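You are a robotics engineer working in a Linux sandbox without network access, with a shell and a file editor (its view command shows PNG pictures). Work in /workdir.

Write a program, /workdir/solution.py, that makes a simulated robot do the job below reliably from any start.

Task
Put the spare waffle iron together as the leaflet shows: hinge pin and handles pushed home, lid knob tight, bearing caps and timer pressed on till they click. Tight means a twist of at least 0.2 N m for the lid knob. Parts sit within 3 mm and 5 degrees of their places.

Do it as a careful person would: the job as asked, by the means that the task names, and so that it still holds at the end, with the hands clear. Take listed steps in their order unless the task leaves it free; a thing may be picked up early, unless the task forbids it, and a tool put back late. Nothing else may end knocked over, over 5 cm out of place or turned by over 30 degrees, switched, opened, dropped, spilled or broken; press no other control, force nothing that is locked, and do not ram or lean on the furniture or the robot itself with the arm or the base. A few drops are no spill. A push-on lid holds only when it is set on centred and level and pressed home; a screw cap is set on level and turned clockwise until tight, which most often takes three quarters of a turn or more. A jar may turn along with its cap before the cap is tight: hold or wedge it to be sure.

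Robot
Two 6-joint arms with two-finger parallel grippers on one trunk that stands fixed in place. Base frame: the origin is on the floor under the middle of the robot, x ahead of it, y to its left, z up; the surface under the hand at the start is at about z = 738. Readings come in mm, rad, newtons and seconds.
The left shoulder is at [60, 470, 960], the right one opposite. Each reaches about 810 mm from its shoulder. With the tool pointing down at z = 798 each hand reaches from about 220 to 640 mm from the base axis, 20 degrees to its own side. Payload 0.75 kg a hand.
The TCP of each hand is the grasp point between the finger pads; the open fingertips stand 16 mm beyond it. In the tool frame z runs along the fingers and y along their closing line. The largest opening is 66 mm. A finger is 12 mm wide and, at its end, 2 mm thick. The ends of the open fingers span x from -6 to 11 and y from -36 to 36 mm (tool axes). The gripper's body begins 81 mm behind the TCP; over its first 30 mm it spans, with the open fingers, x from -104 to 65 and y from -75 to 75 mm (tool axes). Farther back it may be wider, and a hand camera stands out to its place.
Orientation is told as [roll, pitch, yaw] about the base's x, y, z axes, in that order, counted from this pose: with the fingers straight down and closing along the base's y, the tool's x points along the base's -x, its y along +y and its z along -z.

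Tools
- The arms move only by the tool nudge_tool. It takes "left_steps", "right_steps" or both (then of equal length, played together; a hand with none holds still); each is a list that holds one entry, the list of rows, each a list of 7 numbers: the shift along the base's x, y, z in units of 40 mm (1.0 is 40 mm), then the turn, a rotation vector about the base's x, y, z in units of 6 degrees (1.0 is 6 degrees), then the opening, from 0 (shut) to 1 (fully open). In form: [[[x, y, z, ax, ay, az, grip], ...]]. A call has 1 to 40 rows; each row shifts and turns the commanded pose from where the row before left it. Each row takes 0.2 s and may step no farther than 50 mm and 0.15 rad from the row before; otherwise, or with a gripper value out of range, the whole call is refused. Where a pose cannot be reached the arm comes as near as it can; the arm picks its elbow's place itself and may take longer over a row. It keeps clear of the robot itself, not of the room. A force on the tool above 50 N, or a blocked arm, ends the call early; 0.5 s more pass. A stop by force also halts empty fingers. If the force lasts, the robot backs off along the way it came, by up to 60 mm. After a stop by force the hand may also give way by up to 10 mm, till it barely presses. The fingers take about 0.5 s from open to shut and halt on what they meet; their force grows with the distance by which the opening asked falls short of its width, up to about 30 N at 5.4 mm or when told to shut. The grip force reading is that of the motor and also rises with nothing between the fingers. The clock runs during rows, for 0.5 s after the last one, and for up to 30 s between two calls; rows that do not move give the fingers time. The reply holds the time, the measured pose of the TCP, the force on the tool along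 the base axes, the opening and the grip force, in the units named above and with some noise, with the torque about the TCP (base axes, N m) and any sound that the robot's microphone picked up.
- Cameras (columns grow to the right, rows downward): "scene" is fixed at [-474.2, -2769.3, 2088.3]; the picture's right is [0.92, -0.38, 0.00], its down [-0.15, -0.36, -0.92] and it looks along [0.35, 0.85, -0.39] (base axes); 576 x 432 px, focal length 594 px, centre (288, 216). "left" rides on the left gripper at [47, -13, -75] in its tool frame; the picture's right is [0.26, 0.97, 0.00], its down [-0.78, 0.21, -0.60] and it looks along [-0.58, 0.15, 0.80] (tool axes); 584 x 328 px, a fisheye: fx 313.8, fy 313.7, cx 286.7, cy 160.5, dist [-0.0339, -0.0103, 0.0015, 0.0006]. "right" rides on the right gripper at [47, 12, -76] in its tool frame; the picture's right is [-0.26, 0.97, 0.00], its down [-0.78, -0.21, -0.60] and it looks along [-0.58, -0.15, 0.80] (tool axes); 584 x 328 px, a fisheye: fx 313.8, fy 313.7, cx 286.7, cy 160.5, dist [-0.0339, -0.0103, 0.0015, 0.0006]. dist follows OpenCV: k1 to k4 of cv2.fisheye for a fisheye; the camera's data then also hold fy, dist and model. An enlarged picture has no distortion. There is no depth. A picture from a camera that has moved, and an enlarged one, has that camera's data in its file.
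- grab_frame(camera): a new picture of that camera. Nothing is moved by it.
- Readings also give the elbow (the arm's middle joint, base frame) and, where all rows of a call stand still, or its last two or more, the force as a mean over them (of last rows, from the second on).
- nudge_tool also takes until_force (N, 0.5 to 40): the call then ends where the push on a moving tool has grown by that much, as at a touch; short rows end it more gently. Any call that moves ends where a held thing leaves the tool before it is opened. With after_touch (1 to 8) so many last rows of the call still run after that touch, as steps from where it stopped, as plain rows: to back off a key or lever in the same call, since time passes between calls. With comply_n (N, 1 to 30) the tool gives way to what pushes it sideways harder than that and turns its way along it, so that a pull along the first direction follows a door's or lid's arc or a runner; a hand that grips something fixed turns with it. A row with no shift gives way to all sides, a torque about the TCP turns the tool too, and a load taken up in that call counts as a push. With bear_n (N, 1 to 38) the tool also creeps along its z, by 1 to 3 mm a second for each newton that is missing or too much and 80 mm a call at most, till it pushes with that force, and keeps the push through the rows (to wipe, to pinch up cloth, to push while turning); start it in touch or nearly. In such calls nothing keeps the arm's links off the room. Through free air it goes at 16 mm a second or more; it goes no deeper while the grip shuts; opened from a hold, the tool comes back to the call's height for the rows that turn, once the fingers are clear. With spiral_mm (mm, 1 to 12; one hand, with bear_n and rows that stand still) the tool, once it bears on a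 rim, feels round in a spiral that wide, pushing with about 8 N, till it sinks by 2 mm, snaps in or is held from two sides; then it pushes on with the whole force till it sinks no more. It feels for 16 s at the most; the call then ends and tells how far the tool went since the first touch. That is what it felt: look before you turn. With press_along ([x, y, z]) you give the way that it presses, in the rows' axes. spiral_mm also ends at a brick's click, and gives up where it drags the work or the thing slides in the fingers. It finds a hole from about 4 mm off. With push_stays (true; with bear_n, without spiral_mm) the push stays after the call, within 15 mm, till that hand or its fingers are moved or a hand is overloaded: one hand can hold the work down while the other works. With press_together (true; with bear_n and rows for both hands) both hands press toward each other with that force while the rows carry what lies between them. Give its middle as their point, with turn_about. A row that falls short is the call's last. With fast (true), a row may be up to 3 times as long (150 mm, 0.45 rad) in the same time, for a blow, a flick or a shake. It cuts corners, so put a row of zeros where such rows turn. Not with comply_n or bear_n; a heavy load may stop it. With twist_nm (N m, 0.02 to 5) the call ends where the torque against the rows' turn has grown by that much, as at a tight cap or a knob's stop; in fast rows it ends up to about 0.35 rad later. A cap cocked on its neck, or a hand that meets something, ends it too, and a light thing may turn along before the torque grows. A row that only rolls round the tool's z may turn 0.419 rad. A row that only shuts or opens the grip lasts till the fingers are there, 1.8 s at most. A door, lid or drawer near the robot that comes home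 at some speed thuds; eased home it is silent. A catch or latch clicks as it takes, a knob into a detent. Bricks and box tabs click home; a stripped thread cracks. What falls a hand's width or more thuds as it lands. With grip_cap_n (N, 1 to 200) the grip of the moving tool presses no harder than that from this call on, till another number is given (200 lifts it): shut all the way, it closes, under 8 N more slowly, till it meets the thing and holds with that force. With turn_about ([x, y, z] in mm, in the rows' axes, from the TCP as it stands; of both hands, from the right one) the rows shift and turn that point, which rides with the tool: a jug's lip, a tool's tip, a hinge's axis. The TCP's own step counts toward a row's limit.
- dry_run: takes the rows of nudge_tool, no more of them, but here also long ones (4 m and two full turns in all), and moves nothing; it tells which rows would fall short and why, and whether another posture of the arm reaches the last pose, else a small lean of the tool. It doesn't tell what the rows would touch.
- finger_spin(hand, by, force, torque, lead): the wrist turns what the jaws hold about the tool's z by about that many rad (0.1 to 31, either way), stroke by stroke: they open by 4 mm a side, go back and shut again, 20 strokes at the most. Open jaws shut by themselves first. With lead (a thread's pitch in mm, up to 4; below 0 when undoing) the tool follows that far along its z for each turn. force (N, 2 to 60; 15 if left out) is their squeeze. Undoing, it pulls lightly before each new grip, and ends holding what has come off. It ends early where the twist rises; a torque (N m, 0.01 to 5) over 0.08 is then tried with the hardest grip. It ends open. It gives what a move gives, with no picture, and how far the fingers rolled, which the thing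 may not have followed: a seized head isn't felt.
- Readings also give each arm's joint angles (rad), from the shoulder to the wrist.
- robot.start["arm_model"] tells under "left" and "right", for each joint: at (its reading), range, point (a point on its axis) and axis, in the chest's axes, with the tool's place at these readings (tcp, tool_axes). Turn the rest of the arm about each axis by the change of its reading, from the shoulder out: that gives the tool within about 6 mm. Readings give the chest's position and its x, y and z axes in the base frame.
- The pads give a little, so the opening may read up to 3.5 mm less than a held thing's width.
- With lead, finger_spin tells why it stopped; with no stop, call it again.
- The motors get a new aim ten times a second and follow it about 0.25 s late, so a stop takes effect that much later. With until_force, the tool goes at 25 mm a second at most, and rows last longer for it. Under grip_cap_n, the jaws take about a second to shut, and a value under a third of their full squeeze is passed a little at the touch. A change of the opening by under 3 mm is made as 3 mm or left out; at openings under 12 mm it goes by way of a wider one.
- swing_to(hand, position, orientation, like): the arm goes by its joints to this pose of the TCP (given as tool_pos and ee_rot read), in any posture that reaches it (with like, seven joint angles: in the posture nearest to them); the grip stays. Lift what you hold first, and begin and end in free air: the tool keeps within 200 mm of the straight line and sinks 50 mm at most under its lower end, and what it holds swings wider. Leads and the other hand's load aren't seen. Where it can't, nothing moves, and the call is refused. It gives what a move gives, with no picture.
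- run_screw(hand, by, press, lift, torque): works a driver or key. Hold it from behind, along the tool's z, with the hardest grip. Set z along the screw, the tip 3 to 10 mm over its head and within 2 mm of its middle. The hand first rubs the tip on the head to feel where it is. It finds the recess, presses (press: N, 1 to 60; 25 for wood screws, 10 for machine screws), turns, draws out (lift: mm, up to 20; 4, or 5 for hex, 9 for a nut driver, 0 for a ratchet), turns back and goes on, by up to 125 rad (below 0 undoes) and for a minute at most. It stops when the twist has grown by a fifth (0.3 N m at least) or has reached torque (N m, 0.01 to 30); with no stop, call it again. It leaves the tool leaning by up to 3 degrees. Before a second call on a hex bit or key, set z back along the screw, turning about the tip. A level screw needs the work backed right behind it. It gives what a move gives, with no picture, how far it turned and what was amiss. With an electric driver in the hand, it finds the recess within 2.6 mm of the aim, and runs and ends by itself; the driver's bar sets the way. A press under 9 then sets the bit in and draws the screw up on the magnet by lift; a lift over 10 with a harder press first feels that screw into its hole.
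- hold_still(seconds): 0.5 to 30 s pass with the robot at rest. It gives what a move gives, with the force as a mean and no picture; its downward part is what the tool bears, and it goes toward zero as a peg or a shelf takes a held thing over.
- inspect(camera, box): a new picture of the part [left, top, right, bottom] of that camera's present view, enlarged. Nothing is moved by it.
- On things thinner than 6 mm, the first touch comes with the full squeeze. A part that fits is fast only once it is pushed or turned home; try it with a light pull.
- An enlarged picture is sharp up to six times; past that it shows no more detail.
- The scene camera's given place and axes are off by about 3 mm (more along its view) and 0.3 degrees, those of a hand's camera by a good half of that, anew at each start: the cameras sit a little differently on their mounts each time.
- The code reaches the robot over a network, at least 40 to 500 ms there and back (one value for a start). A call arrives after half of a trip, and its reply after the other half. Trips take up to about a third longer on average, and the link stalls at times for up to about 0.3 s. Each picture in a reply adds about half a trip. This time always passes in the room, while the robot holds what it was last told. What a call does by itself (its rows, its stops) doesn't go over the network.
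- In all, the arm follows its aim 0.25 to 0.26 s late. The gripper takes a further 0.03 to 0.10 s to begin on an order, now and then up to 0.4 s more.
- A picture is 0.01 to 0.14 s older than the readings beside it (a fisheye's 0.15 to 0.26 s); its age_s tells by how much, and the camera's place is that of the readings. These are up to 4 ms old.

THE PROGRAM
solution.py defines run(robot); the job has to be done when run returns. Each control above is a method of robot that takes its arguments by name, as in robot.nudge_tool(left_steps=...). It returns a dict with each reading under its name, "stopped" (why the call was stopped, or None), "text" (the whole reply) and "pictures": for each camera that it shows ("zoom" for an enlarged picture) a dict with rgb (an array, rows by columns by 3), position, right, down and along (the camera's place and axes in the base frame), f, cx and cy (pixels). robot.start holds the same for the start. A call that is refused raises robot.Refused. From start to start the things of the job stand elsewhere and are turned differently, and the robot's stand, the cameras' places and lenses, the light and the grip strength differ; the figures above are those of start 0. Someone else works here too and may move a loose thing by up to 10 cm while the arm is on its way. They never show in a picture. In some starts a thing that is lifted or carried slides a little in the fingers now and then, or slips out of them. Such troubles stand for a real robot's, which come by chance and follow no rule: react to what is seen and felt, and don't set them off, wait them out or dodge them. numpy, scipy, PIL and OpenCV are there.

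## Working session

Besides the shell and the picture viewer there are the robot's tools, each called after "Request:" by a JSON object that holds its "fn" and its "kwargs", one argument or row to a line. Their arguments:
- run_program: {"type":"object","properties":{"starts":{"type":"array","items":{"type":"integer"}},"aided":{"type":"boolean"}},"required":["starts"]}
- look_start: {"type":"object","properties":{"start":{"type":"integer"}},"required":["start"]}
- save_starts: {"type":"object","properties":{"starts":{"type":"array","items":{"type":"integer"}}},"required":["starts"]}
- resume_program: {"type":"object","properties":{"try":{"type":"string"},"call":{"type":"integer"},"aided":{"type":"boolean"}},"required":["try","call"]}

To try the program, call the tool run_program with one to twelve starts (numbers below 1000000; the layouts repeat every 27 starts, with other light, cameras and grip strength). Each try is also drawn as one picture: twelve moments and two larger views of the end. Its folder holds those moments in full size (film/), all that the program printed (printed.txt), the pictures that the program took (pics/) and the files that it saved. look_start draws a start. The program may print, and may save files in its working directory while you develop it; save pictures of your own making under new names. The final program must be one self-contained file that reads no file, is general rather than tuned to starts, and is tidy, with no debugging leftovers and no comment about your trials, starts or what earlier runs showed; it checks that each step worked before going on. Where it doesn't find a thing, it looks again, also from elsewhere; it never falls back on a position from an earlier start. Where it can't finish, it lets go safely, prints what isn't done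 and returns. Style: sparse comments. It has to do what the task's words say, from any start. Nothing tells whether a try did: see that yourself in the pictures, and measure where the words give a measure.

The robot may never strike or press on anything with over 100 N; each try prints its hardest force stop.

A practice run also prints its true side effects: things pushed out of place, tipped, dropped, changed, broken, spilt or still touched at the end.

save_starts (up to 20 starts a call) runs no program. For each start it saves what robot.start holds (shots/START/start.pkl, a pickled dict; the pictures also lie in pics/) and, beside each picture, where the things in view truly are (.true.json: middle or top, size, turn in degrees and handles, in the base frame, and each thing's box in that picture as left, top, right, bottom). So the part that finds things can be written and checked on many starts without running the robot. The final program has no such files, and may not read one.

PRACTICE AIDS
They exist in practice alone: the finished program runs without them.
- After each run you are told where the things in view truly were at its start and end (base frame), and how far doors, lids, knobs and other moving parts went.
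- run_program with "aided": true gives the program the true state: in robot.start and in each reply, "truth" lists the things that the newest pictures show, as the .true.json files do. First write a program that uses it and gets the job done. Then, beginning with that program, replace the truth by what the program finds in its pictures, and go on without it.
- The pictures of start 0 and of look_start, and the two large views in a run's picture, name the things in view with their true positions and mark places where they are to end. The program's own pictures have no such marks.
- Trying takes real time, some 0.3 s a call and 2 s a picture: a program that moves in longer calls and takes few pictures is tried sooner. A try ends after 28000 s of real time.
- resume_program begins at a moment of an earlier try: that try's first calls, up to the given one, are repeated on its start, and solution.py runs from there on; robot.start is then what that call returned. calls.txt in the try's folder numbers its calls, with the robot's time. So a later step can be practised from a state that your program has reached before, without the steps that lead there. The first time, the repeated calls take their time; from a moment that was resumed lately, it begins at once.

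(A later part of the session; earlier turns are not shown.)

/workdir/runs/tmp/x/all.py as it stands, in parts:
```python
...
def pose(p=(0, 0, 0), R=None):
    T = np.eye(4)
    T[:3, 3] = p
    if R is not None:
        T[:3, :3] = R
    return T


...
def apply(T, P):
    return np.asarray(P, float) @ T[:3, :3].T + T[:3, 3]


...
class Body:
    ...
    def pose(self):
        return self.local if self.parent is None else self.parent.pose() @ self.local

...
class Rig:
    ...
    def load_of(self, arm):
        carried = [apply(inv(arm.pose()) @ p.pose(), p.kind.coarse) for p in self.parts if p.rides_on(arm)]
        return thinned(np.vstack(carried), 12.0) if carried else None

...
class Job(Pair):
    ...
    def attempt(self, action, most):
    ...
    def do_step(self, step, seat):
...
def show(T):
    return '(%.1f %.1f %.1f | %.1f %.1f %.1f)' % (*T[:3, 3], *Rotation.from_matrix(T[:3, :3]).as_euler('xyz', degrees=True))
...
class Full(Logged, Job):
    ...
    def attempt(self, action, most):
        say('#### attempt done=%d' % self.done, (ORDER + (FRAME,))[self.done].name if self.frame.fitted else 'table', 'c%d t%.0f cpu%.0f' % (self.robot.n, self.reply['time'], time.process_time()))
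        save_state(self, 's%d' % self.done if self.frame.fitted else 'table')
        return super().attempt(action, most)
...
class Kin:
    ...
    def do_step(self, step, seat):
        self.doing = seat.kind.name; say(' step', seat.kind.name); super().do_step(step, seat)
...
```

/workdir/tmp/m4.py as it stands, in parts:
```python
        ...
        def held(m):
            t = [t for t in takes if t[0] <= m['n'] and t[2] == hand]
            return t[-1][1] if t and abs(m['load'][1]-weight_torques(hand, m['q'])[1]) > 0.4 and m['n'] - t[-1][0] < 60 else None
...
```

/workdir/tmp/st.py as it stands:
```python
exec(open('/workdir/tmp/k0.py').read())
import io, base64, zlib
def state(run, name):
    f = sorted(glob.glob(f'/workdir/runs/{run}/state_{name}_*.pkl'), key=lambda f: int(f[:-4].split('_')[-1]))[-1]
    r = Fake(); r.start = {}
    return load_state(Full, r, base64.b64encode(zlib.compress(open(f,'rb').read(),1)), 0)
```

```bash
cd /workdir; cat src/g_find.py src/i_survey.py
```

```text
# ---------------------------------------------------------------- finding parts on the table

RED, BLUE, DARK, GREEN, PLAIN = range(5)
UPRIGHT = np.eye(4)


def resting(kind, R):
    """The pose of a part that lies on the table, turned by R."""
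    P = kind.skin @ R.T
    return pose((*-P[:, :2].mean(0), -P[:, 2].min()), R)


def toppled(kind):
    """The ways in which a small part can lie other than upright, so far as they look different."""
    ways = {BLOCK: (ry, rx), CAP: (ry, rx), HANDLE: (rx,), PIN: (rx,), KNOB: (rx,), TIMER: (rx, ry)}.get(kind, ())
    turns = [about(k * np.pi / 2) for about in ways for k in (BOTH if kind is TIMER else (1,))]
    return [resting(kind, R) for R in turns + [rx(np.pi)] * (kind in (BLOCK, CAP, KNOB, TIMER))]


def colours(view):
    """How much each pixel is red, blue, dark, green, or none of these."""
    if not hasattr(view, "colours"):
        rgb = cv2.GaussianBlur(view.rgb.astype(np.float32), (0, 0), 1.0)
        light = rgb.mean(2)
        r, g, b = np.moveaxis(rgb + 8, 2, 0)
        bright = np.percentile(light[view.free], 85) if view.free.any() else 200
        red, blue, green = (np.clip(v, 0, 1) for v in (
            ((r - g) / r - 0.25) / 0.12, ((b - r) / b - 0.25) / 0.15, ((g - r) / g - 0.12) / 0.1 * (g > b)))
        vivid = np.maximum(red, blue)
        dark = np.clip((0.68 - light / bright) / 0.15, 0, 1) * (1 - vivid)
        view.colours = np.array([red, blue, dark, green, (1 - vivid) * (1 - dark)], np.float32)
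    return view.colours


def paint(kind, P):
    """The colour of points on a part, or -1 where it tells nothing."""
    x, y, z = P.T
    if kind is FRAME:
        return np.where((abs(x - 140) < 20) & (abs(y + 72) < 18), RED, DARK)
    if kind is PIN:
        return np.where(y < -17, RED, -1)
    if kind is TIMER:
        top = np.where((abs(x) < 16) & (abs(y - 6.5) < 6), GREEN, np.where(np.hypot(x, y + 9.4) < 3.5, RED, -1))
        return np.where(z > 18, np.where((abs(x) > 8) & (y < -4), PLAIN, top), PLAIN)
    return np.full(len(P), {BLOCK: BLUE, HANDLE: RED, CAP: DARK, KNOB: DARK, EARED: DARK, BOSSED: DARK}.get(kind, -1))


def some(rows, most):
    return rows[np.random.RandomState(0).permutation(len(rows))[:most]]


def tint(view, kind, C):
    """How well the colours in a view agree with a part at C."""
    P = some(kind.skin, 1500)
    uv = view.cam.pixels(apply(C, P))
    shown = view.inside(uv) & ~kind.shape.hides(P, inv(C)[:3, 3], -1.5)
    height = apply(view.arm.eye.pose() @ C, P)[:, 2]
    shown &= (paint(kind, P) != PLAIN) | (height > height.max() - 4)
    colour, (u, v) = paint(kind, P)[shown], uv[shown].round().astype(int).T
    agree = [min(1.0, colours(view)[c, v, u][colour == c].mean() * (3 if c == GREEN else 1))
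             for c in np.unique(colour) if c >= 0 and (colour == c).sum() > 3]
    return np.mean(agree) if agree else 1.0


class Stencil:
    """What a part that rests in a given way shows from above: rows of x, y, level, direction or colour, weight."""

    def __init__(self, kind, rest):
        s, above = kind.shape, apply(inv(rest), (0, 0, 5000))
        X, seen, outline = s.facing(above)
        P, D = apply(rest, X), s.D @ rest[:3, :3].T
        keep = seen & (np.abs(D[:, 2]) < 0.3) & ~s.hides(X, above)
        keep &= (np.maximum(s.A @ rest[2, :3], s.B @ rest[2, :3]) > 0.5) & (P[:, 2] > 3)
        level = lambda z: np.round(z / 6) * 6
        edges = np.c_[P[:, :2], level(P[:, 2]), np.arctan2(D[:, 1], D[:, 0]), 1.0 + outline]
        self.edges = some(edges[keep], 110)
        self.edges[:, 4] /= self.edges[:, 4].sum()
        P, colour = apply(rest, kind.skin), paint(kind, kind.skin)
        keep = (colour >= 0) & ~s.hides(kind.skin, above, -0.8)
        groups = [some(np.c_[P[:, :2], level(P[:, 2]), colour][keep & (colour == c)], 16) for c in set(colour[keep])]
        self.spots = np.vstack([np.zeros((0, 5))] + [np.c_[g, np.full(len(g), 0.6 / len(g) / len(groups))]
                                                     for g in groups])
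        self.reach = np.linalg.norm(self.edges[:, :2], axis=1).max()


class Sweep:
    """Slides a stencil over a view that is laid out on the table, within a rectangle of it."""

    def __init__(self, view, C, stencil, low, high, free):
        self.view, self.C, self.stencil, self.free = view, C, stencil, free
        self.cell = np.clip(stencil.reach / 28, 1.5, 4.0)
        self.pad = int(stencil.reach / self.cell) + 6
        self.count = np.maximum(((high - low) / self.cell).astype(int), 1)
        self.origin = low - self.pad * self.cell
        self.grid = np.moveaxis(np.indices(self.count + 2 * self.pad), 0, -1) * self.cell + self.origin
        scale = view.cam.f[0] / np.linalg.norm(apply(C, (*(low + high) / 2, 0)))
        self.blur = 2 if scale * self.cell < 2.8 else 4 if scale * self.cell < 5.5 else 7
        self.levels, self.layers = {}, {}

    def layer(self, z, direction=None, colour=None):
        if z not in self.levels:
            P = apply(self.C, np.dstack([self.grid, np.full(self.grid.shape[:2], z)]))
            uv = self.view.cam.pixels(P)
            ok = self.view.inside(uv) & (P[..., 2] > 30)
            u, v = np.moveaxis(np.where(ok[..., None], uv + 0.5, 0).astype(int), -1, 0)
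            self.levels[z] = u, v, (ok & self.free[v, u]).astype(np.float32), np.gradient(uv, axis=(0, 1))
        u, v, ok, (along_x, along_y) = self.levels[z]
        key = z, direction, colour
        if key not in self.layers:
            if colour is None:
                t = along_x * np.cos(direction * np.pi / 16) + along_y * np.sin(direction * np.pi / 16)
                k = np.round(np.arctan2(t[..., 0], -t[..., 1]) / np.pi * BINS).astype(int) % BINS
                self.layers[key] = self.view.edge_maps(self.blur)[k, v, u] * ok
            else:
                self.layers[key] = (colours(self.view)[colour, v, u] - 0.5) * ok
        return self.layers[key], ok

    def scores(self, yaw, first, count):
        total, shown = np.zeros((2, *count), np.float32)
        R = rz(yaw)[:2, :2] / self.cell
        for rows in (self.stencil.edges, self.stencil.spots):
            places = np.round(rows[:, :2] @ R.T).astype(int) + self.pad + first
            for (i, j), (z, what, weight) in zip(places.tolist(), rows[:, 2:].tolist()):
                if rows is self.stencil.edges:
                    layer, ok = self.layer(z, direction=round((what + yaw) / np.pi * 16) % 16)
                    shown += weight * ok[i:i + count[0], j:j + count[1]]
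                else:
                    layer, ok = self.layer(z, colour=int(what))
                total += weight * layer[i:i + count[0], j:j + count[1]]
        return total / np.maximum(shown, 0.75) - (shown < 0.45)

    def places(self, turns, most):
        """The likeliest places, each as its score and a few poses."""
        step = self.cell / self.stencil.reach
        yaws = np.arange(0, 2 * np.pi / turns, max(2 * step, 6 * DEG)) if turns else np.zeros(1)
        stack = np.array([self.scores(yaw, 0, self.count) for yaw in yaws])
        best, found = stack.max(0), []
        while len(found) < most and best.max() > 0.12:
            at = np.array(np.unravel_index(best.argmax(), best.shape))
            by_yaw, poses = stack[(slice(None), *(slice(max(a - 2, 0), a + 3) for a in at))].max((1, 2)), []
            for _ in range(2 if turns else 1):
                coarse = yaws[by_yaw.argmax()]
                by_yaw[np.abs(wrap(yaws - coarse, 2 * np.pi / max(turns, 1))) < 0.5] = -9
                fine = coarse + (np.arange(-3, 4) * 1.5 * DEG if turns else np.zeros(1))
                near = np.array([self.scores(yaw, at - 3, (7, 7)) for yaw in fine])
                k, i, j = np.unravel_index(near.argmax(), near.shape)
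                poses.append((near.max(), flat(*self.grid[tuple(at + self.pad - 3 + (i, j))], 0, fine[k])))
            top = max(score for score, _ in poses)
            found.append((top, [T for score, T in poses if score > 0.7 * top]))
            best[np.linalg.norm(np.moveaxis(np.indices(best.shape), 0, -1) - at, axis=2) * self.cell < 28] = -9
        return found


# ---------------------------------------------------------------- looking over the table

LARGE = (FRAME, EARED, BOSSED, LID, HOUSING, PAN)
SMALL = (BLOCK, HANDLE, PIN, TIMER, CAP, KNOB)
PAIRS = (BLOCK, HANDLE, CAP)
LOOKS = {"right": ((400, -560), (690, -620), (640, -360), (590, -150), (380, -260), (380, -80)),
         "left": ((400, 260), (680, 380), (630, 140), (560, -80), (380, -20))}
MIDDLES = ((600, -150), (660, -230), (560, -60), (700, -80), (500, -260), (450, -100), (600, 80), (600, -400))
STENCILS = {}
HOLLOW = np.array([(-36.5, y, z) for y in range(-5, 6, 2) for z in range(7, 14)])
RIM = np.array([(-36.8, y, z) for y in pm(10.3) for z in range(3, 18, 2)]
               + [(-36.8, y, z) for y in range(-9, 10, 2) for z in pm(8.2, 10)])
BLANK = {PAN: np.array([(x, y, 2.5) for x in range(-70, 71, 7) for y in range(-60, 61, 7)]),
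         BOSSED: np.array([r * u + 15.5 * EZ for u in around(8) for r in range(45, 78, 6)])}


def clutter(fit, kind):
    """What counts against a plain part, whose few edges fit much else: edges where its face should be blank."""
    if kind not in BLANK:
        return 0.0
    P = apply(fit.C, BLANK[kind])
    shown = fit.view.inside(fit.view.cam.pixels(P))
    for shape, C in [(fit.shape, fit.C), *fit.others]:
        shown &= ~shape.hides(apply(inv(C), P), inv(C)[:3, 3])
    u, v = fit.view.cam.pixels(P)[shown].round().astype(int).T
    return max(0.05, (fit.view.edge_maps(2)[:, v, u].max(0) > 0.5).sum() / (shown.sum() + 1))


def telltale(kind, X):
    """The edges that tell a part from one that is much like it, or from itself turned round."""
    x, y, z = X.T
    return {EARED: abs(y) > 88, HOUSING: (z > 28) | (x > 182), PAN: z > 17, LID: abs(x) > 97,
            KNOB: (z > 16) | (z < 1)}.get(kind, z > 16)


def by_pieces(fit, kind):
    """For each third of a part and for its telltale: the share that is in view, and how much of that fits."""
    eye = inv(fit.C)[:3, 3]
    X, seen, _ = fit.shape.facing(eye)
    seen[seen] = ~fit.shape.hides(X[seen], eye)
    along = X[:, np.ptp(X[:, :2], axis=0).argmax()]
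    third = np.digitize(along, np.percentile(along[seen], (33, 67)))
    pieces = np.array([third == 0, third == 1, third == 2, telltale(kind, X)])
    t = fit.trace(9999)
    if len(t.uv) < 12:
        return np.zeros((2, 4))
    t.search(4)
    trust = t.pull(fit.C, max(1.0, 0.25 * fit.view.cam.f[0] / np.linalg.norm(eye)))[1]
    shown = pieces[:, t.index].sum(1)
    return shown / (pieces[:, seen].sum(1) + 1e-9), pieces[:, t.index] @ trust / (shown + 1e-9)


class Trial:
    """A kind of part tried at a place in a view."""

    def __init__(self, kind, local, fit, bar):
        self.kind, self.local, self.fit, self.rank, self.good = kind, local, fit, 0.0, False
        if fit.shown > (60 if kind in LARGE else 10) and fit.strain < 30:
            shares, fits = by_pieces(fit, kind)
            worth = fit.worth() - max(0.0, 0.5 - tint(fit.view, kind, fit.C)) - clutter(fit, kind)
            self.rank = worth + 0.4 * (fits[3] - 0.5) * (shares[3] > 0.2) - 0.07 * (kind in BLANK)
            self.good = worth > bar and fits.min() > 0.35 and shares.min() > (0.4 if kind in LARGE else 0.7)


class Finder(Rig):
    def __init__(self, robot):
        super().__init__(robot)
        self.probe = Part(self.belief, KNOB, self.table, np.eye(4), np.zeros((6, 6)))
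        self.turn, self.leads, self.handled, self.dropped = 0, [], [], []

    def of_kind(self, kind):
        return [p for p in self.parts if p.kind is kind]

    def missing(self):
        return [k for k in LARGE + SMALL if len(self.of_kind(k)) < 1 + (k in PAIRS)]

    def unexplained(self, view, claimed=()):
        """The pixels that show no known thing."""
        back, other = inv(view.arm.eye.pose()), self.other(view.arm)
        covered = np.zeros(view.free.shape, np.uint8)
        clouds = [(apply(p.pose(), p.kind.coarse), 7) for p in self.parts] + [(P, 7) for P in claimed] + [
            (self.leaflet, 11), (apply(other.pose(), hand_points(66)), 15), (other.limbs(), 45)]
        for P, radius in clouds:
            P = apply(back, P)
            P = P[P[:, 2] > 20]
            sizes = radius * view.cam.f[0] / np.linalg.norm(P, axis=1)
            for uv, size in zip(view.cam.pixels(P).round().astype(int).tolist(), sizes.round().astype(int).tolist()):
                cv2.circle(covered, uv, size, 1, -1)
        return covered == 0

    def candidates(self, view, kind, free):
        if kind not in STENCILS:
            STENCILS[kind] = [(rest, Stencil(kind, rest)) for rest in [UPRIGHT] + toppled(kind)]
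        eye, found = inv(self.table.pose()) @ view.arm.eye.pose(), []
        low = np.maximum(eye[:2, 3] - 430, (260 if kind in LARGE else 200, -860))
        high = np.minimum(eye[:2, 3] + 430, (880, 620))
        for rest, stencil in STENCILS[kind][:None if self.turn or kind in self.handled else 1]:
            sweep = Sweep(view, inv(eye), stencil, low, high, free)
            places = sweep.places(kind.turns if abs(rest[2, 2]) > 0.5 else 1, 2 if kind in LARGE else 3)
            found += [(score, [T @ rest for T in poses]) for score, poses in places]
        return [(score, poses) for score, poses in found if np.linalg.norm((poses[0] - eye)[:3, 3]) < 600]

    def anywhere(self, kind, local):
        """How little is known of a part's pose at first; a large one that was dropped may lean on something."""
        return lying(local, 60, 30) + spread(0, 0, 8, 5, 5, 0) * (kind in LARGE and kind in self.dropped)

    def trial(self, view, kind, local, leeway):
        probe = self.probe
        probe.kind, probe.shape = kind, kind.shape
        probe.put(self.table, local, self.anywhere(kind, local))
        wide = self.expect(view, probe)
        sight, up = unit(kind.shape.middle - inv(wide.C0)[:3, 3]), local[2, :3]
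        pinned = np.zeros((6, 6))
        pinned[:3, :3] = (np.eye(3) - np.outer(sight, sight)) / leeway ** 2
        pinned[3:, 3:] = np.outer(up, up) * (kind.shape.size / leeway) ** 2
        S = np.linalg.inv(np.linalg.inv(wide.S) + pinned)
        wide.C = Fit(view, kind.shape, wide.C0, (S + S.T) / 2, wide.others).best(self.belief.dice).C
        return Trial(kind, local, wide.refine(), 0.58 - 0.04 * self.turn)

    def adopt(self, trial):
        kind, local, fit, view = trial.kind, trial.local, trial.fit, trial.fit.view
        part = next((p for p in self.lost if p.kind is kind), None)
        if part is None:
            part = Part(self.belief, kind, self.table, local, self.anywhere(kind, local))
        else:
            self.lost.remove(part)
            part.put(self.table, local, self.anywhere(kind, local))
        self.belief.take(view.arm.eye, part, fit)
        part.trust, part.sense = 1, 0.0
        self.parts.append(part)
        self.record(view, part, fit, True)
        self.check_ends(view, part)

    def crowded(self, kind, local):
        P = apply(self.table.pose() @ local, kind.coarse)
        return any((nearest(cKDTree(apply(p.pose(), p.kind.coarse)[:, :2]), P[:, :2], 6) < 6).mean() > 0.2
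                   for p in self.parts if p.parent is self.table)

    def find_large(self, view):
        """The best fit goes first; one that is too little in view is not taken, but keeps others off its place."""
        free, claimed = self.unexplained(view), []
        hints = [(kind, view.arm.eye.pose(), self.table.pose() @ T) for kind in self.missing() if kind in LARGE
                 for score, poses in self.candidates(view, kind, free) if score > 0.2 for T in poses]
        while hints:
            trials = [self.trial(view, kind, self.sighted_anew(view, eye, T), 5.0) for kind, eye, T in hints]
            self.noted(view, trials)
            best = max(trials, key=lambda t: t.rank)
            if best.good:
                self.adopt(best)
            elif best.rank > 0.55:
                claimed.append(apply(view.arm.eye.pose() @ best.fit.C, best.kind.coarse))
                self.follow_up(best)
            hints = [h for h, t in zip(hints, trials) if t.rank > 0.35 and t.kind in self.missing()
                     and t is not best and (gap(t.local, best.local)[0] > 100 or best.rank < 0.55 and not best.good)]
        return claimed

    def sighted_anew(self, view, eye, T):
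        """The place on the table that a view shows where it showed T, when its camera was thought to be at eye."""
        now = inv(self.table.pose()) @ view.arm.eye.pose()
        T = now @ inv(eye) @ T
        return flat(*(now + (T - now) * now[2, 3] / (now - T)[2, 3])[:2, 3], 0, yaw_of(T))

    def find_small(self, view, claimed):
        """Each place that may show a small part is enlarged, and all kinds that come into question are tried on it."""
        free, arm = self.unexplained(view, claimed), view.arm
        hints = [(score, kind, T) for kind in self.missing() if kind in SMALL
                 for score, poses in self.candidates(view, kind, free) if score > 0.45 for T in poses]
        for _, _, at in sorted(hints, key=lambda h: -h[0]):
            here = [h for h in hints if gap(h[2], at)[0] < 25]
            hints = [h for h in hints if gap(h[2], at)[0] >= 25]
            here = [(kind, T) for _, kind, T in here if kind in self.missing() and not self.crowded(kind, T)]
            if here:
                close = self.picture(arm, apply(self.table.pose() @ at, (0, 0, 15)), 130)
                trials = [self.trial(close, kind, T, 3.0) for kind, T in here]
                self.noted(close, trials)
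                best = max(trials, key=lambda t: t.rank)
                if best.good:
                    self.adopt(best)
                else:
                    self.follow_up(best)

    def follow_up(self, trial):
        if trial.rank > 0.68 - 0.06 * self.turn:
            self.leads.append((trial.kind, trial.fit.view.arm.eye.pose() @ trial.fit.C))

    def noted(self, view, trials):
        pass

    def check_ends(self, view, part):
        """A handle is open, and so dark, at one end only; True if it turns out to lie the other way round."""
        if part.kind is not HANDLE:
            return False
        now = self.expect(view, part)
        fits = [max((Fit(view, part.shape, now.C @ flat(x, 0, 0, yaw), spread(2, 0.5, 0.5, 0.3, 0.3, 1), now.others)
                     .best(self.belief.dice) for x in (0, -7.3)), key=Fit.worth) for yaw in (np.pi, 0)]
        for k, fit in zip(BOTH, fits):
            part.sense += 1.5 * k * fit.match
            sight = inv(fit.C)[:3, 3] - HOLLOW.mean(0)
            pixels = -unit(sight)[0] * 12 * view.cam.f[0] / np.linalg.norm(sight)
            P = apply(fit.C, np.vstack([HOLLOW, RIM]))
            hidden = any(shape.hides(apply(inv(C), P), inv(C)[:3, 3]).any() for shape, C in now.others)
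            if pixels > 9 and view.inside(view.cam.pixels(P)).all() and not hidden:
                u, v = view.cam.pixels(P).round().astype(int).T
                hollow, rim = np.split(view.rgb[v, u].max(1) + 4.0, [len(HOLLOW)])
                part.sense += k * (0.7 - min(1.0, np.percentile(hollow, 25) / np.median(rim))) * min(pixels / 25, 1.5)
                self.noted_end(view, part, k, pixels, np.percentile(hollow, 25) / np.median(rim))
        if part.sense < 0:
            part.sense = -part.sense
            turned = flat((inv(now.C) @ fits[0].C)[0, 3], 0, 0, np.pi)
            part.put(part.parent, part.local @ turned, spread(1.5, 1.5, 0.5, 0.5, 0.5, 1.5))
            return True
        return False

    def noted_end(self, *a):
        pass

    def measure_all(self, view, but=None, within=420):
        """Checks the parts near the camera; one that is missed in plain view too often counts as lost."""
        eye = view.arm.eye.pose()[:3, 3]
        near = [p for p in self.parts if p is not but and np.linalg.norm(p.centre() - eye) < within]
        for part in sorted(near, key=lambda p: (p.trust < 2, -p.shape.size)):
            if part.trust < 2 and not self.in_plain_view(view, part):
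                continue
            seen = self.measure(view, part, 0.41 if part.trust > 1 else 0.51 - 0.03 * self.turn)
            part.trust = min(3, part.trust + (seen is True) - (seen is False and self.in_plain_view(view, part)))
            if part.trust <= 0 and part.parent is self.table and not part.fitted:
                self.lose(part)

    def scan(self, arm):
        view = self.picture(arm)
        self.measure_all(view, within=640)
        self.find_small(view, self.find_large(view))

    def find_mouth(self, arm, part):
        """Looks at a handle from one of its ends."""
        sideways = lambda T: -abs(unit((T @ arm.eye.local)[:3, 3] - part.centre()) @ part.pose()[:3, 0])
        poses = [T for far in (230, 300, 380) for T in self.viewpoints(arm, part.centre(), far, (45, 35, 55))]
        if self.go_to_any(arm, sorted(poses, key=lambda T: sideways(T) + 0.1 * self.belief.dice.rand())):
            self.measure_all(self.picture(arm))
            close = self.picture(arm, part.centre(), 110)
            if part in self.parts and self.measure(close, part) and self.check_ends(close, part):
                self.measure(close, part)

    def in_plain_view(self, view, part):
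        fit = self.expect(view, part)
        return by_pieces(fit, part.kind)[0].mean() > 0.7 and np.linalg.norm(fit.C[:3, 3]) < 540

    def look_at(self, arm, at, distance):
        at = at + self.belief.dice.randn(3) * (20, 20, 0) * self.turn
        steepness = np.roll((70, 60, 50, 40), -self.turn)
        if self.go_to_any(arm, self.viewpoints(arm, at, distance, steepness, (290, 120))):
            self.scan(arm)

    def spot_frame(self, view):
        known, self.parts = self.parts, []
        trials = [self.trial(view, FRAME, T @ flat(0, 0, 0, np.pi * (T[0, 1] < 0)), 5.0)
                  for _, poses in self.candidates(view, FRAME, view.free) for T in poses]
        self.parts = known
        self.noted(view, trials)
        best = max(trials, key=lambda t: t.rank, default=None)
        if best is None or not best.good:
            return False
        if self.parts:
            fit = self.expect(view, self.parts[0])
            fit.C = best.fit.C
            self.belief.take(view.arm.eye, self.parts[0], fit.refine())
            self.record(view, self.parts[0], fit, True)
            return fit.strain < 25
        self.adopt(best)
        return True

    def view_frame(self, arm, wrists):
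        """Measures the frame with the wrist turned in some ways; returns how often that worked."""
        frame, seen = self.parts[0], 0
        for wrist in wrists:
            self.leaflet = apply(frame.pose(), crust(corners(pm(260), (135, 345), (0, 275)), 12.0))
            rated = [(np.abs(arm.joints(T)[3::2] - wrist).sum() + max(0, far - 480) / 60, T)
                     for far in (400, 480, 560, 640)
                     for T in self.viewpoints(arm, frame.centre(), far, (60, 70, 50, 40))]
            if self.go_to_any(arm, [T for _, T in sorted(rated, key=lambda r: r[0])]):
                seen += bool(self.measure(self.picture(arm), frame, 0.5))
        return seen

    def get_bearings(self, arm):
        """A hand's camera points some degrees off at first; views of the frame from several sides tell how far."""
        before, parts = self.belief.snapshot(), list(self.parts)
        for k, spot in enumerate(MIDDLES):
            self.turn = k // 3
            at = (parts[0].centre() + (*np.subtract(spot, MIDDLES[0]) / 3, 0) if parts
                  else apply(self.table.pose(), (*spot, 0)))
            steepness = np.roll((70, 60, 50, 40), -self.turn)
            poses = [T for far in (450, 540) for T in self.viewpoints(arm, at, far, steepness, (290, 120))]
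            if self.go_to_any(arm, poses):
                if self.spot_frame(self.picture(arm)) and self.view_frame(arm, ((0.5, 1), (-0.5, -1), (0, 0))) > 1:
                    self.parts[0].trust = 3
                    return
            self.belief.restore(before)
            self.parts = list(parts)
        raise Trouble("the frame is not found")

    def look_round(self):
        """Looks over the table till each part has been seen twice, in each round from other places."""
        self.handled = [p.kind for p in self.lost]
        arms = self.arms if self.lost and self.lost[0].centre()[1] > 0 else self.arms[::-1]
        for self.turn in range(4):
            for arm in arms:
                mine = lambda T: outreach(arm.hand, T) < outreach(self.other(arm).hand, T)
                self.leads += [(p.kind, p.pose()) for p in self.lost if mine(p.pose()) and not self.turn]
                looks = list(LOOKS[arm.hand])
                for _ in range(16):
                    self.leads = [(k, T) for k, T in self.leads if k in self.missing()]
                    lead = next((k for k, (_, T) in enumerate(self.leads) if mine(T)), None)
                    if lead is not None and (self.lost or not looks):
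                        kind, T = self.leads.pop(lead)
                        self.look_at(arm, apply(T, kind.shape.middle), 300 + kind.shape.size)
                        self.leads = [(k, B) for k, B in self.leads if gap(T, B)[0] > 60]
                    elif looks and self.missing():
                        self.look_at(arm, apply(self.table.pose(), (*looks.pop(0), 0)), 450 - 35 * self.turn)
                for part in list(self.parts):
                    if part in self.parts and part.trust < 2 and mine(part.pose()):
                        self.look_at(arm, part.centre(), 260 + part.shape.size)
                for part in self.of_kind(HANDLE):
                    if part.sense < 0.33 and mine(part.pose()) and not part.fitted:
                        self.find_mouth(arm, part)
                self.rest(arm)
        self.turn = 0

    def survey(self):
        """Finds all parts; one that stays missing may have been taken for another, so those are sought anew too."""
        self.look_round()
        sizes = {kind in LARGE for kind in self.missing()}
        if sizes:
            for part in list(self.parts):
                if part.parent is self.table and part.kind is not FRAME and (part.kind in LARGE) in sizes:
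                    self.lose(part)
            self.look_round()
        if self.missing():
            raise Missing("not found: " + ", ".join(kind.name for kind in self.missing()))

    def find_anew(self, part):
        """Forgets how a part lies, as it may have been mistaken for itself turned over or round."""
        self.lose(part)
        self.survey()
```

```bash
cd /workdir; sed -n 1,132p src/h_world.py; sed -n 160,353p src/h_world.py
```

```text
# ---------------------------------------------------------------- moving and looking

class Trouble(Exception):
    """A step that did not work."""


class Missing(Trouble):
    """A part that is nowhere to be seen."""


class Part(Body):
    def __init__(self, belief, kind, parent, local, cov):
        super().__init__(belief, parent, local, cov, kind.shape)
        self.kind, self.fitted, self.trust, self.sense, self.rested = kind, False, 1, 0.0, local

    def centre(self):
        return apply(self.pose(), self.shape.middle)

    def rides_on(self, body):
        return self.parent is body or (isinstance(self.parent, Part) and self.parent.rides_on(body))


def alike(kind, T):
    """All poses in which a part looks as at T."""
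    turns = kind.turns or 24
    return [T @ flat(0, 0, 0, 2 * np.pi * k / turns) for k in range(turns)]


def seen_from(T, cov):
    """A covariance given at the pose T of a body's axes, in the body's own axes."""
    return adjoint(T) @ cov @ adjoint(T).T


def lying(local, shift, turn):
    return seen_from(pose(R=local[:3, :3].T), spread(shift, shift, 0.15, 0.05, 0.05, turn))


class Room:
    """What one arm and its load have to keep clear of."""

    def __init__(self, world, arm, partner=True, without=()):
        self.arm, self.floor, self.partner = arm, world.table.local[2, 3], partner
        other = world.other(arm)
        things = [apply(p.pose(), p.kind.skin) for p in world.parts if not p.rides_on(arm) and p not in without]
        self.things = cKDTree(np.vstack([world.leaflet] + things), balanced_tree=False)
        self.other_hand = cKDTree(apply(other.pose(), hand_points(other.width)))
        self.other_limbs = cKDTree(other.limbs())

    def from_partner(self, q, P=None):
        P, limbs = apply(self.arm.pose(q), hand_points(66))[::3] if P is None else P, self.arm.limbs(q)
        return min(nearest(self.other_hand, P, 65).min() - 25, nearest(self.other_limbs, P, 110).min() - 70,
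                   nearest(self.other_hand, limbs, 110).min() - 70, nearest(self.other_limbs, limbs, 150).min() - 110)

    def clearance(self, q, width, load=None):
        """How far the arm at q stays from everything, up to 40 mm; load is points in the tool's axes."""
        P = hand_points(width)
        slack = np.clip(-0.12 * (P[:, 2] + 15), 0, 9)
        if load is not None:
            P, slack = np.vstack([P, load]), np.r_[slack, np.minimum(0.08 * np.linalg.norm(load, axis=1), 12)]
        P = apply(self.arm.pose(q), P)
        apart = np.min([nearest(self.things, P, 50), P[:, 2] - self.floor, from_platform(P)], axis=0) - slack
        return min(self.from_partner(q, P[::3]) if self.partner else 40, apart.min(),
                   nearest(self.things, self.arm.limbs(q), 90).min() - 50, 40)


def nearest(tree, points, most):
    return tree.query(points, distance_upper_bound=most)[0]


class Rig:
    """The robot with what it knows of the table."""

    def __init__(self, robot):
        self.robot, self.belief = robot, Belief()
        self.left, self.right = self.arms = [Arm(hand, robot.start, self.belief) for hand in SIDE]
        self.table = Body(self.belief, None, flat(0, 0, 740), spread(0, 0, 7, 0, 0, 0))
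        self.parts, self.lost, self.leaflet = [], [], np.zeros((1, 3))
        self.clicks = self.pops = self.tries = 0

    def other(self, arm):
        return self.right if arm is self.left else self.left

    def note(self, reply):
        for arm in self.arms:
            arm.note(reply)
        self.reply = reply
        heard = str(reply.get("heard"))
        self.clicks += heard.count("snap") + heard.count("click")
        self.pops += heard.count("pop")
        return reply

    def send(self, plans, **how):
        """Plays rows for one or both arms; False if they were cut short."""
        count = max(len(rows) for rows in plans.values())
        for arm in plans:
            self.get_in_step(arm)
        for first in range(0, count, 40):
            steps = {arm.hand + "_steps": [(rows + arm.still(count - len(rows)))[first:first + 40]]
                     for arm, rows in plans.items()}
            reply = self.note(self.robot.nudge_tool(**steps, **how))
            if reply["stopped"] or any("out of reach" in key for key in reply):
                for arm in self.arms:
                    arm.lose_track()
                for arm in self.arms:
                    if arm.held and "left the tool" in str(reply["stopped"]) and f"{arm.hand} hand" in reply["stopped"]:
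                        arm.slipped = True
                        raise Trouble(f"the {arm.held.kind.name} slipped out")
                return False
        return True

    def get_in_step(self, arm):
        """Rows count from the robot's own aim; a swing on the spot makes that known again."""
        T, arm.astray = arm.astray, None
        if T is not None:
            try:
                self.note(self.robot.swing_to(
                    hand=arm.hand, position=T[:3, 3].tolist(), like=np.insert(arm.q, 2, 0).tolist(),
                    orientation=Rotation.from_matrix(T[:3, :3] @ DOWN).as_euler("xyz").tolist()))
            except self.robot.Refused:
                arm.astray = arm.command

    def set_grip(self, arm, width):
        arm.grip = float(np.clip(width / 66, 0, 1))
        self.send({arm: arm.still(4)})

    def line(self, arm, A, B, step):
        far, turned = gap(A, B)
        n = int(max(far / step, turned * 300 / step)) + 1
        path = [arm.joints(blend(A, B, (k + 1) / n), 0.0) for k in range(n)]
        return None if any(q is None for q in path) else path
    def load_of(self, arm):
        carried = [apply(inv(arm.pose()) @ p.pose(), p.kind.coarse) for p in self.parts if p.rides_on(arm)]
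        return thinned(np.vstack(carried), 12.0) if carried else None

    def raised(self, arm, T, height):
        """A pose above T, drawn in towards the shoulder as far as it has to be."""
        inward = unit((shoulder(arm.hand) - T[:3, 3]) * (1, 1, 0))
        return next((B for B in (shifted(T, height * EZ + inward * d) for d in range(0, 200, 20))
                     if arm.joints(B) is not None), None)

    def climb(self, arm, q, aside, height, step):
        """Legs that lead from q a step aside and then straight up; None if they are out of reach."""
        legs, A = [], arm.pose(q)
        for shift, up in ((aside, min(height, 25) * (any(aside) and not aside[2])), (0 * aside, height)):
            if any(shift) or up:
                B = self.raised(arm, shifted(A, shift), up)
                legs.append(None if B is None else self.line(arm, A, B, step))
                if legs[-1] is None:
                    return None
                A = B
        return legs

    def route(self, arm, q, room):
        """Legs of a way to q: up, across by the joints and down, with a step aside where that is needed."""
        load, step = self.load_of(arm), 34.0 if arm.held is None else 24.0
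        width, dice, heights = max(arm.width, 66 * arm.grip), self.belief.dice, (0, 50, 110, 180, 260)
        ends = [(arm.pose(e)[:3, 3], min(room.clearance(e, width, load), 26) - 2) for e in (arm.q, q)]
        ways = [(-back * arm.pose()[:3, 2], a, 0 * EZ, b) for back in (0, 35)
                for a, b in sorted(((a, b) for a in heights for b in heights), key=sum)]
        ways += [(vec(*dice.randn(2), 0) * (50 + k / 2), dice.choice(heights),
                  vec(*dice.randn(2), 0) * 70 * (k % 3 == 2), dice.choice(heights)) for k in range(240)]
        best, strength = (-99, None), max(STRENGTH, arm.effort(arm.q, arm.borne))
        for aside, up, beside, down in ways:
            rise, fall = self.climb(arm, arm.q, aside, up, 0.7 * step), self.climb(arm, q, beside, down, 0.7 * step)
            if rise is None or fall is None:
                continue
            a, fall = rise[-1][-1] if rise else arm.q, sum(fall, [q])[::-1]
            n = int(max(np.abs(fall[0] - a) * (650, 650, 500, 300, 300, 270)) / step) + 1
            legs = rise + [list(np.linspace(a, fall[0], n + 1)[1:]), fall[1:]]
            path = sum(legs, [])
            worst = min([0] + [10 * (strength - arm.effort(p, arm.borne))
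                               for before, p in zip([arm.q] + path, path) if arm.borne and p[1] < before[1]])
            for p in path[2::4] + path[::4] + path[1::2]:
                if worst < best[0]:
                    break
                need = min([26] + [c + 0.18 * np.linalg.norm(arm.pose(p)[:3, 3] - at) for at, c in ends])
                worst = min(worst, (room.clearance(p, width, load) - need) / (2 + 0.45 * max(need, 0)))
            if worst > best[0]:
                best = worst, legs
            if best[0] > -0.25 * any(aside) - 0.01:
                break
        return best[1] if best[0] > -1 - 0.3 * self.tries else None

    def travel(self, arm, T):
        q = arm.joints(T)
        legs = None if q is None else self.route(arm, q, Room(self, arm))
        if legs is None:
            raise Trouble(f"no free way for the {arm.hand} hand")
        arm.watched = None
        rows = sum((arm.rows(leg) + arm.still(2) for leg in legs if leg), [])
        if not self.send({arm: rows}) or arm.force[2] > 18 or gap(arm.pose(), T)[0] > 50:
            arm.lose_track()
            self.get_in_step(arm)
            raise Trouble(f"the {arm.hand} hand was stopped on its way")
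        arm.learn()

    def rest(self, arm):
        T = pose((280, 480 * SIDE[arm.hand], 1030), DOWN)
        if arm.touching is None and gap(arm.pose(), T)[0] > 40:
            self.travel(arm, T)

    def viewpoints(self, arm, target, distance, steepness, pixel=(290, 115)):
        """Reachable tool poses that show the target from the given steepness, the handiest first."""
        ray = arm.eye.local[:3, :3] @ arm.lens.T[:3, :3].T @ arm.lens.rays(pixel)
        side = unit(np.cross(ray, EX))
        M = np.array([ray, side, np.cross(ray, side)])
        outward, found = np.arctan2(*(target - shoulder(arm.hand))[1::-1]), []
        for elevation in steepness:
            for bearing in outward + np.arange(-90, 91, 15) * DEG:
                for roll in (0, -0.5, 0.5):
                    R = rz(bearing) @ ry(elevation * DEG) @ rx(roll) @ M
                    T = pose(target - R @ (ray * distance + arm.eye.local[:3, 3]), R)
                    q = arm.joints(T, 0.12)
                    if q is not None and from_platform(np.linspace(target, target - R @ ray * distance, 20)).min() > 30:
                        found.append((abs(q[3]) + 0.5 * abs(q[5]) + 0.015 * abs(elevation - steepness[0]), T))
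        return [T for _, T in sorted(found, key=lambda f: f[0])]

    def go_to_any(self, arm, poses):
        room = Room(self, arm)
        for T in poses:
            if room.clearance(arm.joints(T), 66, self.load_of(arm)) > 25:
                try:
                    self.travel(arm, T)
                    return True
                except Trouble:
                    pass
        return False

    def picture(self, arm, at=None, size=None):
        """A view of the hand's camera; if a point is given, enlarged to so many mm around it."""
        limit, half = vec(*arm.lens.rgb.shape[1::-1]), np.inf
        if at is not None:
            P = apply(inv(arm.eye.pose()), at)
            half = max(size / 2 * arm.lens.f[0] / np.linalg.norm(P), 45)
        if half > 0.7 * limit[1]:
            pic = self.robot.grab_frame(camera=arm.hand)["pictures"][arm.hand]
        else:
            half = min(half, limit[1] / 2)
            middle = np.clip(arm.lens.pixels(P), half, limit - half)
            box = np.r_[middle - half, middle + half].astype(int).tolist()
            pic = self.robot.inspect(camera=arm.hand, box=box)["pictures"]["zoom"]
        view = View(pic)
        view.arm = arm
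        arm.mask(view)
        return view

    def pictures(self, arms, at, size):
        """Views of a point by those hands that have it before their cameras."""
        for arm in arms:
            P = apply(inv(arm.eye.pose()), at)
            off = np.abs(arm.lens.pixels(P) - arm.lens.c) - 0.3 * size * arm.lens.f[0] / np.linalg.norm(P)
            if np.all(off < arm.lens.c) and np.linalg.norm(P) < 700:
                yield self.picture(arm, at, size)

    def in_the_way(self, view, part):
        back, other = inv(view.arm.eye.pose()), self.other(view.arm)
        sight = unit(apply(back, part.centre()))
        near = [(p.shape, back @ p.pose()) for p in self.parts if p is not part and np.linalg.norm(
            np.cross(sight, apply(back, p.centre()))) < p.shape.size + part.shape.size]
        return near + [(hand_shape(other.width), back @ other.pose())]

    def expect(self, view, part):
        C, _, S = self.belief.relative(view.arm.eye, part)
        return Fit(view, part.shape, C, S, self.in_the_way(view, part))

    def measure(self, view, part, least=0.41):
        """Fits a part to a view and takes that in; None if the view does not show enough of it."""
        fit = self.expect(view, part)
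        if fit.trace().weight.sum() < 14:
            return None
        fit = fit.best(self.belief.dice)
        good = bool(fit.shown > 12 and fit.match - 0.006 * fit.strain > least and fit.strain < 35)
        if good:
            self.belief.take(view.arm.eye, part, fit)
        self.record(view, part, fit, good)
        return good

    def record(self, view, part, fit, good):
        pass

    def search(self, view, parts, loosen, leeways=(3, 8)):
        """Measures parts; if none of them fits, again with the leeway that loosen gives."""
        results = [self.measure(view, p) for p in parts]
        if any(results) or all(r is None for r in results):
            return any(results)
        kept = self.belief.P.copy()
        for much in leeways:
            loosen(much)
            if any([self.measure(view, p, 0.46 + 0.004 * much) for p in parts]):
                return True
        self.belief.P = kept
        return False

    def unsettle(self, much=1.0):
        """A touch may have shifted the work, and its parts within their play."""
        play = {FRAME: spread(1, 1, 0.02, 0.01, 0.01, 0.4) * much ** 2, HOUSING: spread(0.5, 0.1, 0.1, 0.2, 0.03, 0.03),
                LID: seen_from(pose((-116, 0, 10)), spread(0.3, 0.3, 0.1, 0.1, 0.05, 0.5))}
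        for part in self.parts:
            if part.fitted:
                part.loosen(play.get(part.kind, spread(0.2, 0.2, 0.1, 0.2, 0.2, 0.3)))

    def measure_work(self, view, but=None, leeways=(3, 8)):
        """Measures what is built so far, beginning with the parts that show most."""
        shown = {p: self.expect(view, p).trace(2000).weight.sum() for p in self.parts if p.fitted and p is not but}
        built = sorted((p for p in shown if shown[p] >= 14), key=lambda p: -shown[p])
        seen = self.search(view, built[:2], self.unsettle, leeways)
        return any([self.measure(view, p) for p in built[2:]]) or seen

    def lose(self, part):
        self.parts.remove(part)
        self.lost.append(part)
        part.fitted = False
        return Trouble(f"the {part.kind.name} is not where it was")

    def calibrate_mount(self, arm):
        for width in (40, 66):
            self.set_grip(arm, width)
            view = self.picture(arm, arm.pose()[:3, 3], 95)
            view.free = view.rgb.max(2) > 0
            C, _, S = self.belief.relative(arm.eye, arm.fingers)
            fit = Fit(view, finger_edges(arm.width), C, S).best(self.belief.dice)
            if fit.match > 0.45:
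                self.belief.take(arm.eye, arm.fingers, fit)
            self.record(view, arm.fingers, fit, fit.match > 0.45)
```

```bash
cd /workdir; cat tmp/k0.py; cat src/dev_kin.py | head -62
```

```text
import pickle,os,sys,glob,traceback
sys.path.insert(0,'/workdir')
from topview import truth_of
TR={s:truth_of(s) for s in range(27)}
src=''.join(open(f).read() for f in sorted(glob.glob('/workdir/src/[a-z]_*.py'))+['/workdir/src/dev_log.py','/workdir/src/dev_kin.py'])
D='/workdir/runs/tmp/'+os.environ.get('TAG','x'); os.makedirs(D,exist_ok=True); os.chdir(D); open('all.py','w').write(src)
exec(compile(src,'all.py','exec'))
Arm.learn=lambda self:None
Top=globals().get('Job',Workplace)
class Dev(Kin,Job): pass
class Fake:
    class Refused(Exception): pass
def world(s):
    f=Fake(); f.start=pickle.load(open(f'/workdir/shots/{s}/start.pkl','rb')); w=Dev(f)
    T=true_parts(dict(truth=TR[s])); zt=T[0][1][2,3]; w.table.local[2,3]=zt
    for k,P,t in T: w.parts.append(Part(w.belief,k,w.table,shifted(P,(0,0,-zt)),spread(3,3,.15,.05,.05,1)))
    w.leaflet=apply(w.of_kind(FRAME)[0].pose(),crust(corners(pm(260),(135,345),(0,275)),12.0))
    return w

class Kin:
    """kinematic stand-in: arms go exactly where planned, pictures always agree"""
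    def send(self, plans, **how):
        for arm in plans:
            arm.q = arm.last.copy()
            arm.width = 66 * arm.grip if arm.grip > 0 or getattr(arm, 'meets', None) is None else arm.meets
        self.calls += 1
        return True
    calls = pics = 0
    def get_in_step(self, arm): pass
    def picture(self, arm, *a):
        self.pics += 1
        return type('V', (), dict(arm=arm))
    def measure(self, view, part, least=0): return True
    def measure_work(self, *a, **k): return True
    def measure_held(self, view, arm):
        if not arm.has_hold(): raise Trouble("slipped")
        return True
    def measure_all(self, *a, **k): pass
    def troubled(self, t):
        import traceback; say('TROUBLE', t); traceback.print_exc(file=OUT); print('   trouble', self.doing, t)
    def press(self, *a):
        super().press(*a); self.clicks += 1
    def move_large(self, part, *a):
        print(' mv', part.kind.name[:3], end=''); super().move_large(part, *a)
    def find_anew(self, part): pass
    rolls = 0
    def pin_roll(self, seat):
        self.look_over(self.right, seat.part); self.rolls += 1
        return (0.7, -0.7, 0.1, 0)[self.rolls - 1]
    def fit_clip(self, seat):
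        super().fit_clip(seat); self.holds_fast(seat)
    def stroke(self, *a): return True
    def draw_nearer(self, part):
        was = part.pose(); super().draw_nearer(part); print('   drag', part.kind.name, gap(was, part.pose())[0].round())
    def poke(self, *a): super().poke(*a)
    def fit_handle(self, seat):
        super().fit_handle(seat); self.poke(self.right, seat, vec(37, 0, 12))
    def do_step(self, step, seat):
        self.doing = seat.kind.name; say(' step', seat.kind.name); super().do_step(step, seat)
    doing = 'table'
    def calibrate_mount(self, arm): pass
    def study_by_both(self, *a): pass
    def bring_by_both(self, seat, lead):
        plan = self.plan_both(seat, seat.part.pose())
        if plan:
            for arm, g in zip(self.arms, plan[1:]): arm.meets = g.width
            print('   both', seat.kind.name[:5], seat.part.pose()[:2, 3].round(), round(yaw_of(seat.part.pose()) / DEG), '%.1f' % plan[0], *[(int(apply(g.T, PAD)[0]), round(np.arccos(-g.T[2, 2] * .99999) / DEG), round(Room(self, a, False, [seat.part]).clearance(a.joints(seat.part.pose() @ g.T), g.opening)), round(float(a.effort(a.joints(B @ g.T), seat.kind.weight / 2)), 1)) for a, g, B in zip(self.arms, plan[1:], (seat.pose(), seat.part.pose()))], end='')
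        super().bring_by_both(seat, lead)
    def grasp(self, arm, part, grip):
        arm.meets = grip.width
        super().grasp(arm, part, grip)
    def take(self, arm, part, grip):
        T = part.pose() @ grip.T
        say('  take', part.kind.name, arm.hand, 'r %.0f tilt %.0f slant %.0f' % (np.linalg.norm((T[:3, 3] - shoulder(arm.hand))[:2]), np.arccos(-T[2, 2] * .99999) / DEG, grip.slant / DEG))
        super().take(arm, part, grip)
    def let_go(self, arm, base, local, cov):
        T = arm.pose()
        say('     put', 'r %.0f tilt %.0f effort %.1f' % (np.linalg.norm((T[:3, 3] - shoulder(arm.hand))[:2]), np.arccos(-T[2, 2] * .99999) / DEG, arm.effort(arm.q, arm.held.kind.weight)))
        super().let_go(arm, base, local, cov)
for _name in ('learn',): pass
```

```bash
cd /workdir; cat > tmp/c2.py <<'E'
exec(open('/workdir/tmp/st.py').read())
import sys
class D2(Kin,Job):
    def route(self, arm, q, room):
        legs=super().route(arm,q,room)
        if arm.held and legs:
            load=self.load_of(arm); path=sum(legs,[]); zt=self.table.pose()[2,3]
            hs=[apply(arm.pose(p),load)[:,2].min()-zt for p in path]
            print(' [%s n%d h%.0f>%.0f>%.0f]'%(arm.held.kind.name[:5],len(path),hs[0],max(hs),hs[-1]),end='')
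            if V: print('\n',show(arm.pose()),arm.q.round(2),'\n',show(arm.pose(q)),q.round(2), [len(l) for l in legs])
        return legs
V=len(sys.argv)>3
for run in sorted(glob.glob('/workdir/runs/'+sys.argv[1])):
    run=os.path.basename(run); print(run,end='')
    for k in eval(sys.argv[2]):
        try:
            w=state(run,'s%d'%k)
        except IndexError: continue
        w.__class__=D2
        for arm in w.arms: arm.last=arm.q
        steps=[(f,s) for (f,_),s in zip(w.steps(),w.seats)]
        try: w.attempt(lambda: w.do_step(*steps[k]),2)
        except Exception as e: print('X',e,end='')
    print(flush=True)
E
time python tmp/c2.py "060_*" "[0]"; python tmp/c2.py 060_start72 "[0]" v
```

```text
060_start17 [drip  n71 h34>235>51]
060_start22 [drip  n62 h42>325>51]
060_start54 [drip  n59 h39>331>51]
060_start59   trouble drip pan the drip pan is too far out to be lifted
Trying again: the drip pan is too far out to be lifted.
 [handl n2 h30>30>30] [drip  n66 h46>290>50]
060_start61 [drip  n46 h40>170>50]
060_start63 [drip  n59 h41>324>51]
060_start66 [drip  n39 h34>165>51]
060_start70 [drip  n55 h46>289>50]
060_start71 [drip  n66 h34>231>51]
060_start72 [drip  n63 h41>324>50]
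060_start74 [drip  n67 h41>326>51]
060_start76 [drip  n63 h42>325>51]
060_start72 [drip  n63 h41>324>50]
 (575.4 -682.0 793.9 | -180.0 9.9 129.0) [-0.33  0.8   1.25 -0.16  0.97  0.6 ] 
 (439.2 -141.6 814.1 | 179.7 9.9 -96.5) [ 0.69  0.63  1.51  0.11  0.92 -0.87] [3, 16, 28, 16]

real	2m40.360s
user	2m39.455s
sys	0m0.258s
```

```bash
cd /workdir; n=0; for d in runs/0[3-6]*; do grep -q "attempt done=7" $d/out.txt 2>/dev/null && grep -q "done=0 table" $d/out.txt && n=$((n+1)); done; echo full $n; for f in runs/0[2-6]*/out.txt; do awk -v f=$f '/left the tool/{match($0,/row [0-9]+/); r=substr($0,RSTART,RLENGTH); t=($0~/thud/)} /^TROUBLE.*slipped out/{sub(/.*Trouble\(.the /,""); sub(/ slipped out.. \| (<lambda> )?(do_step )?/," | "); sub(/ (make_way )?(travel )?send send/,""); s=s "\n" substr(f,6,12) " " $0 " " r (t?" thud":""); r=""} /^FINISHED/{e="OK"} /^FAILED/{e="FAIL"} END{if(s) printf "%s => %s", s, e}' $f; done | cut -c1-130; echo; grep -h "slipped" runs/052*/printed.txt
```

```text
full 88

037_start0/o eared grid | fit_eared install line_up study measure_held row 9
037_start0/o eared grid | free_hands put_back set_down measure_held row 6 => FAIL
037_start2/o eared grid | free_hands put_back set_down measure_held row 3
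037_start2/o eared grid | fit_eared install line_up study measure_held row 7 => FAIL
037_start4/o housing | fit_housing lower_housing study_housing row 8 thud => FAIL
037_start6/o eared grid | fit_eared install line_up study measure_held row 9 => FAIL
043_start2/o bossed grid | fit_bossed lay_on install fetch take take measure_held  => OK
044_start12/ housing | fit_housing bring_by_both carry row 7 => OK
044_start17/ lid | fit_lid install line_up row 5
044_start17/ lid | fit_lid install line_up row 20 => FAIL
044_start22/ housing | prepare move_large shift_to take take lift glide row 8
044_start22/ lid | fit_lid install fetch take take lift glide row 7 => OK
046_start15/ eared grid | fit_eared bring_by_both lower_by_both carry row 4
046_start15/ hinge pin | fit_pin plug_in install line_up row 5 => OK
046_start4/o eared grid | fit_eared stage_eared slide glide row 8 => OK
046_start8/o hinge pin | fit_pin plug_in install line_up row 6
046_start8/o timer | fit_clip plug_in install line_up row 6 => FAIL
049_start23/ hinge pin | prepare park shift_to take take lift glide row 6 => OK
049_start25/ eared grid | fit_eared bring_by_both carry row 5 => OK
049_start26/ eared grid | fit_eared bring_by_both carry row 33 => OK
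049_start34/ eared grid | fit_eared stage_eared slide glide row 12 => OK
051_start31/ eared grid | fit_eared stage_eared slide glide row 6
051_start31/ eared grid | fit_eared bring_by_both carry row 12
051_start31/ eared grid | fit_eared bring_by_both carry row 24 => OK
051_start37/ eared grid | fit_eared bring_by_both carry row 6 => OK
051_start40/ eared grid | fit_eared stage_eared slide glide row 7 => OK
055_start73/ eared grid | fit_eared stage_eared slide glide row 4 => OK
058_start54/ housing | fit_housing bring_by_both carry row 8
058_start54/ eared grid | fit_eared bring_by_both carry row 13
058_start54/ lid | fit_lid install line_up row 5 thud => FAIL
058_start58/ eared grid | fit_eared stage_eared slide glide row 11 => OK
058_start63/ lid | fit_lid install line_up row 21 => FAIL
058_start69/ housing | fit_housing bring_by_both carry row 8 => OK
060_start17/ eared grid | fit_eared stage_eared slide glide row 9 => OK
060_start54/ hinge pin | prepare park shift_to set_down row 5 => OK
060_start63/ drip pan | fit_pan lay_on install line_up row 3
060_start63/ eared grid | fit_eared bring_by_both carry row 31 => OK
060_start72/ drip pan | fit_pan lay_on install line_up row 13 thud => FAIL

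Trying again: the bossed grid slipped out.
Trying again: the eared grid slipped out.
Trying again: the housing slipped out.
Trying again: the eared grid slipped out.
```

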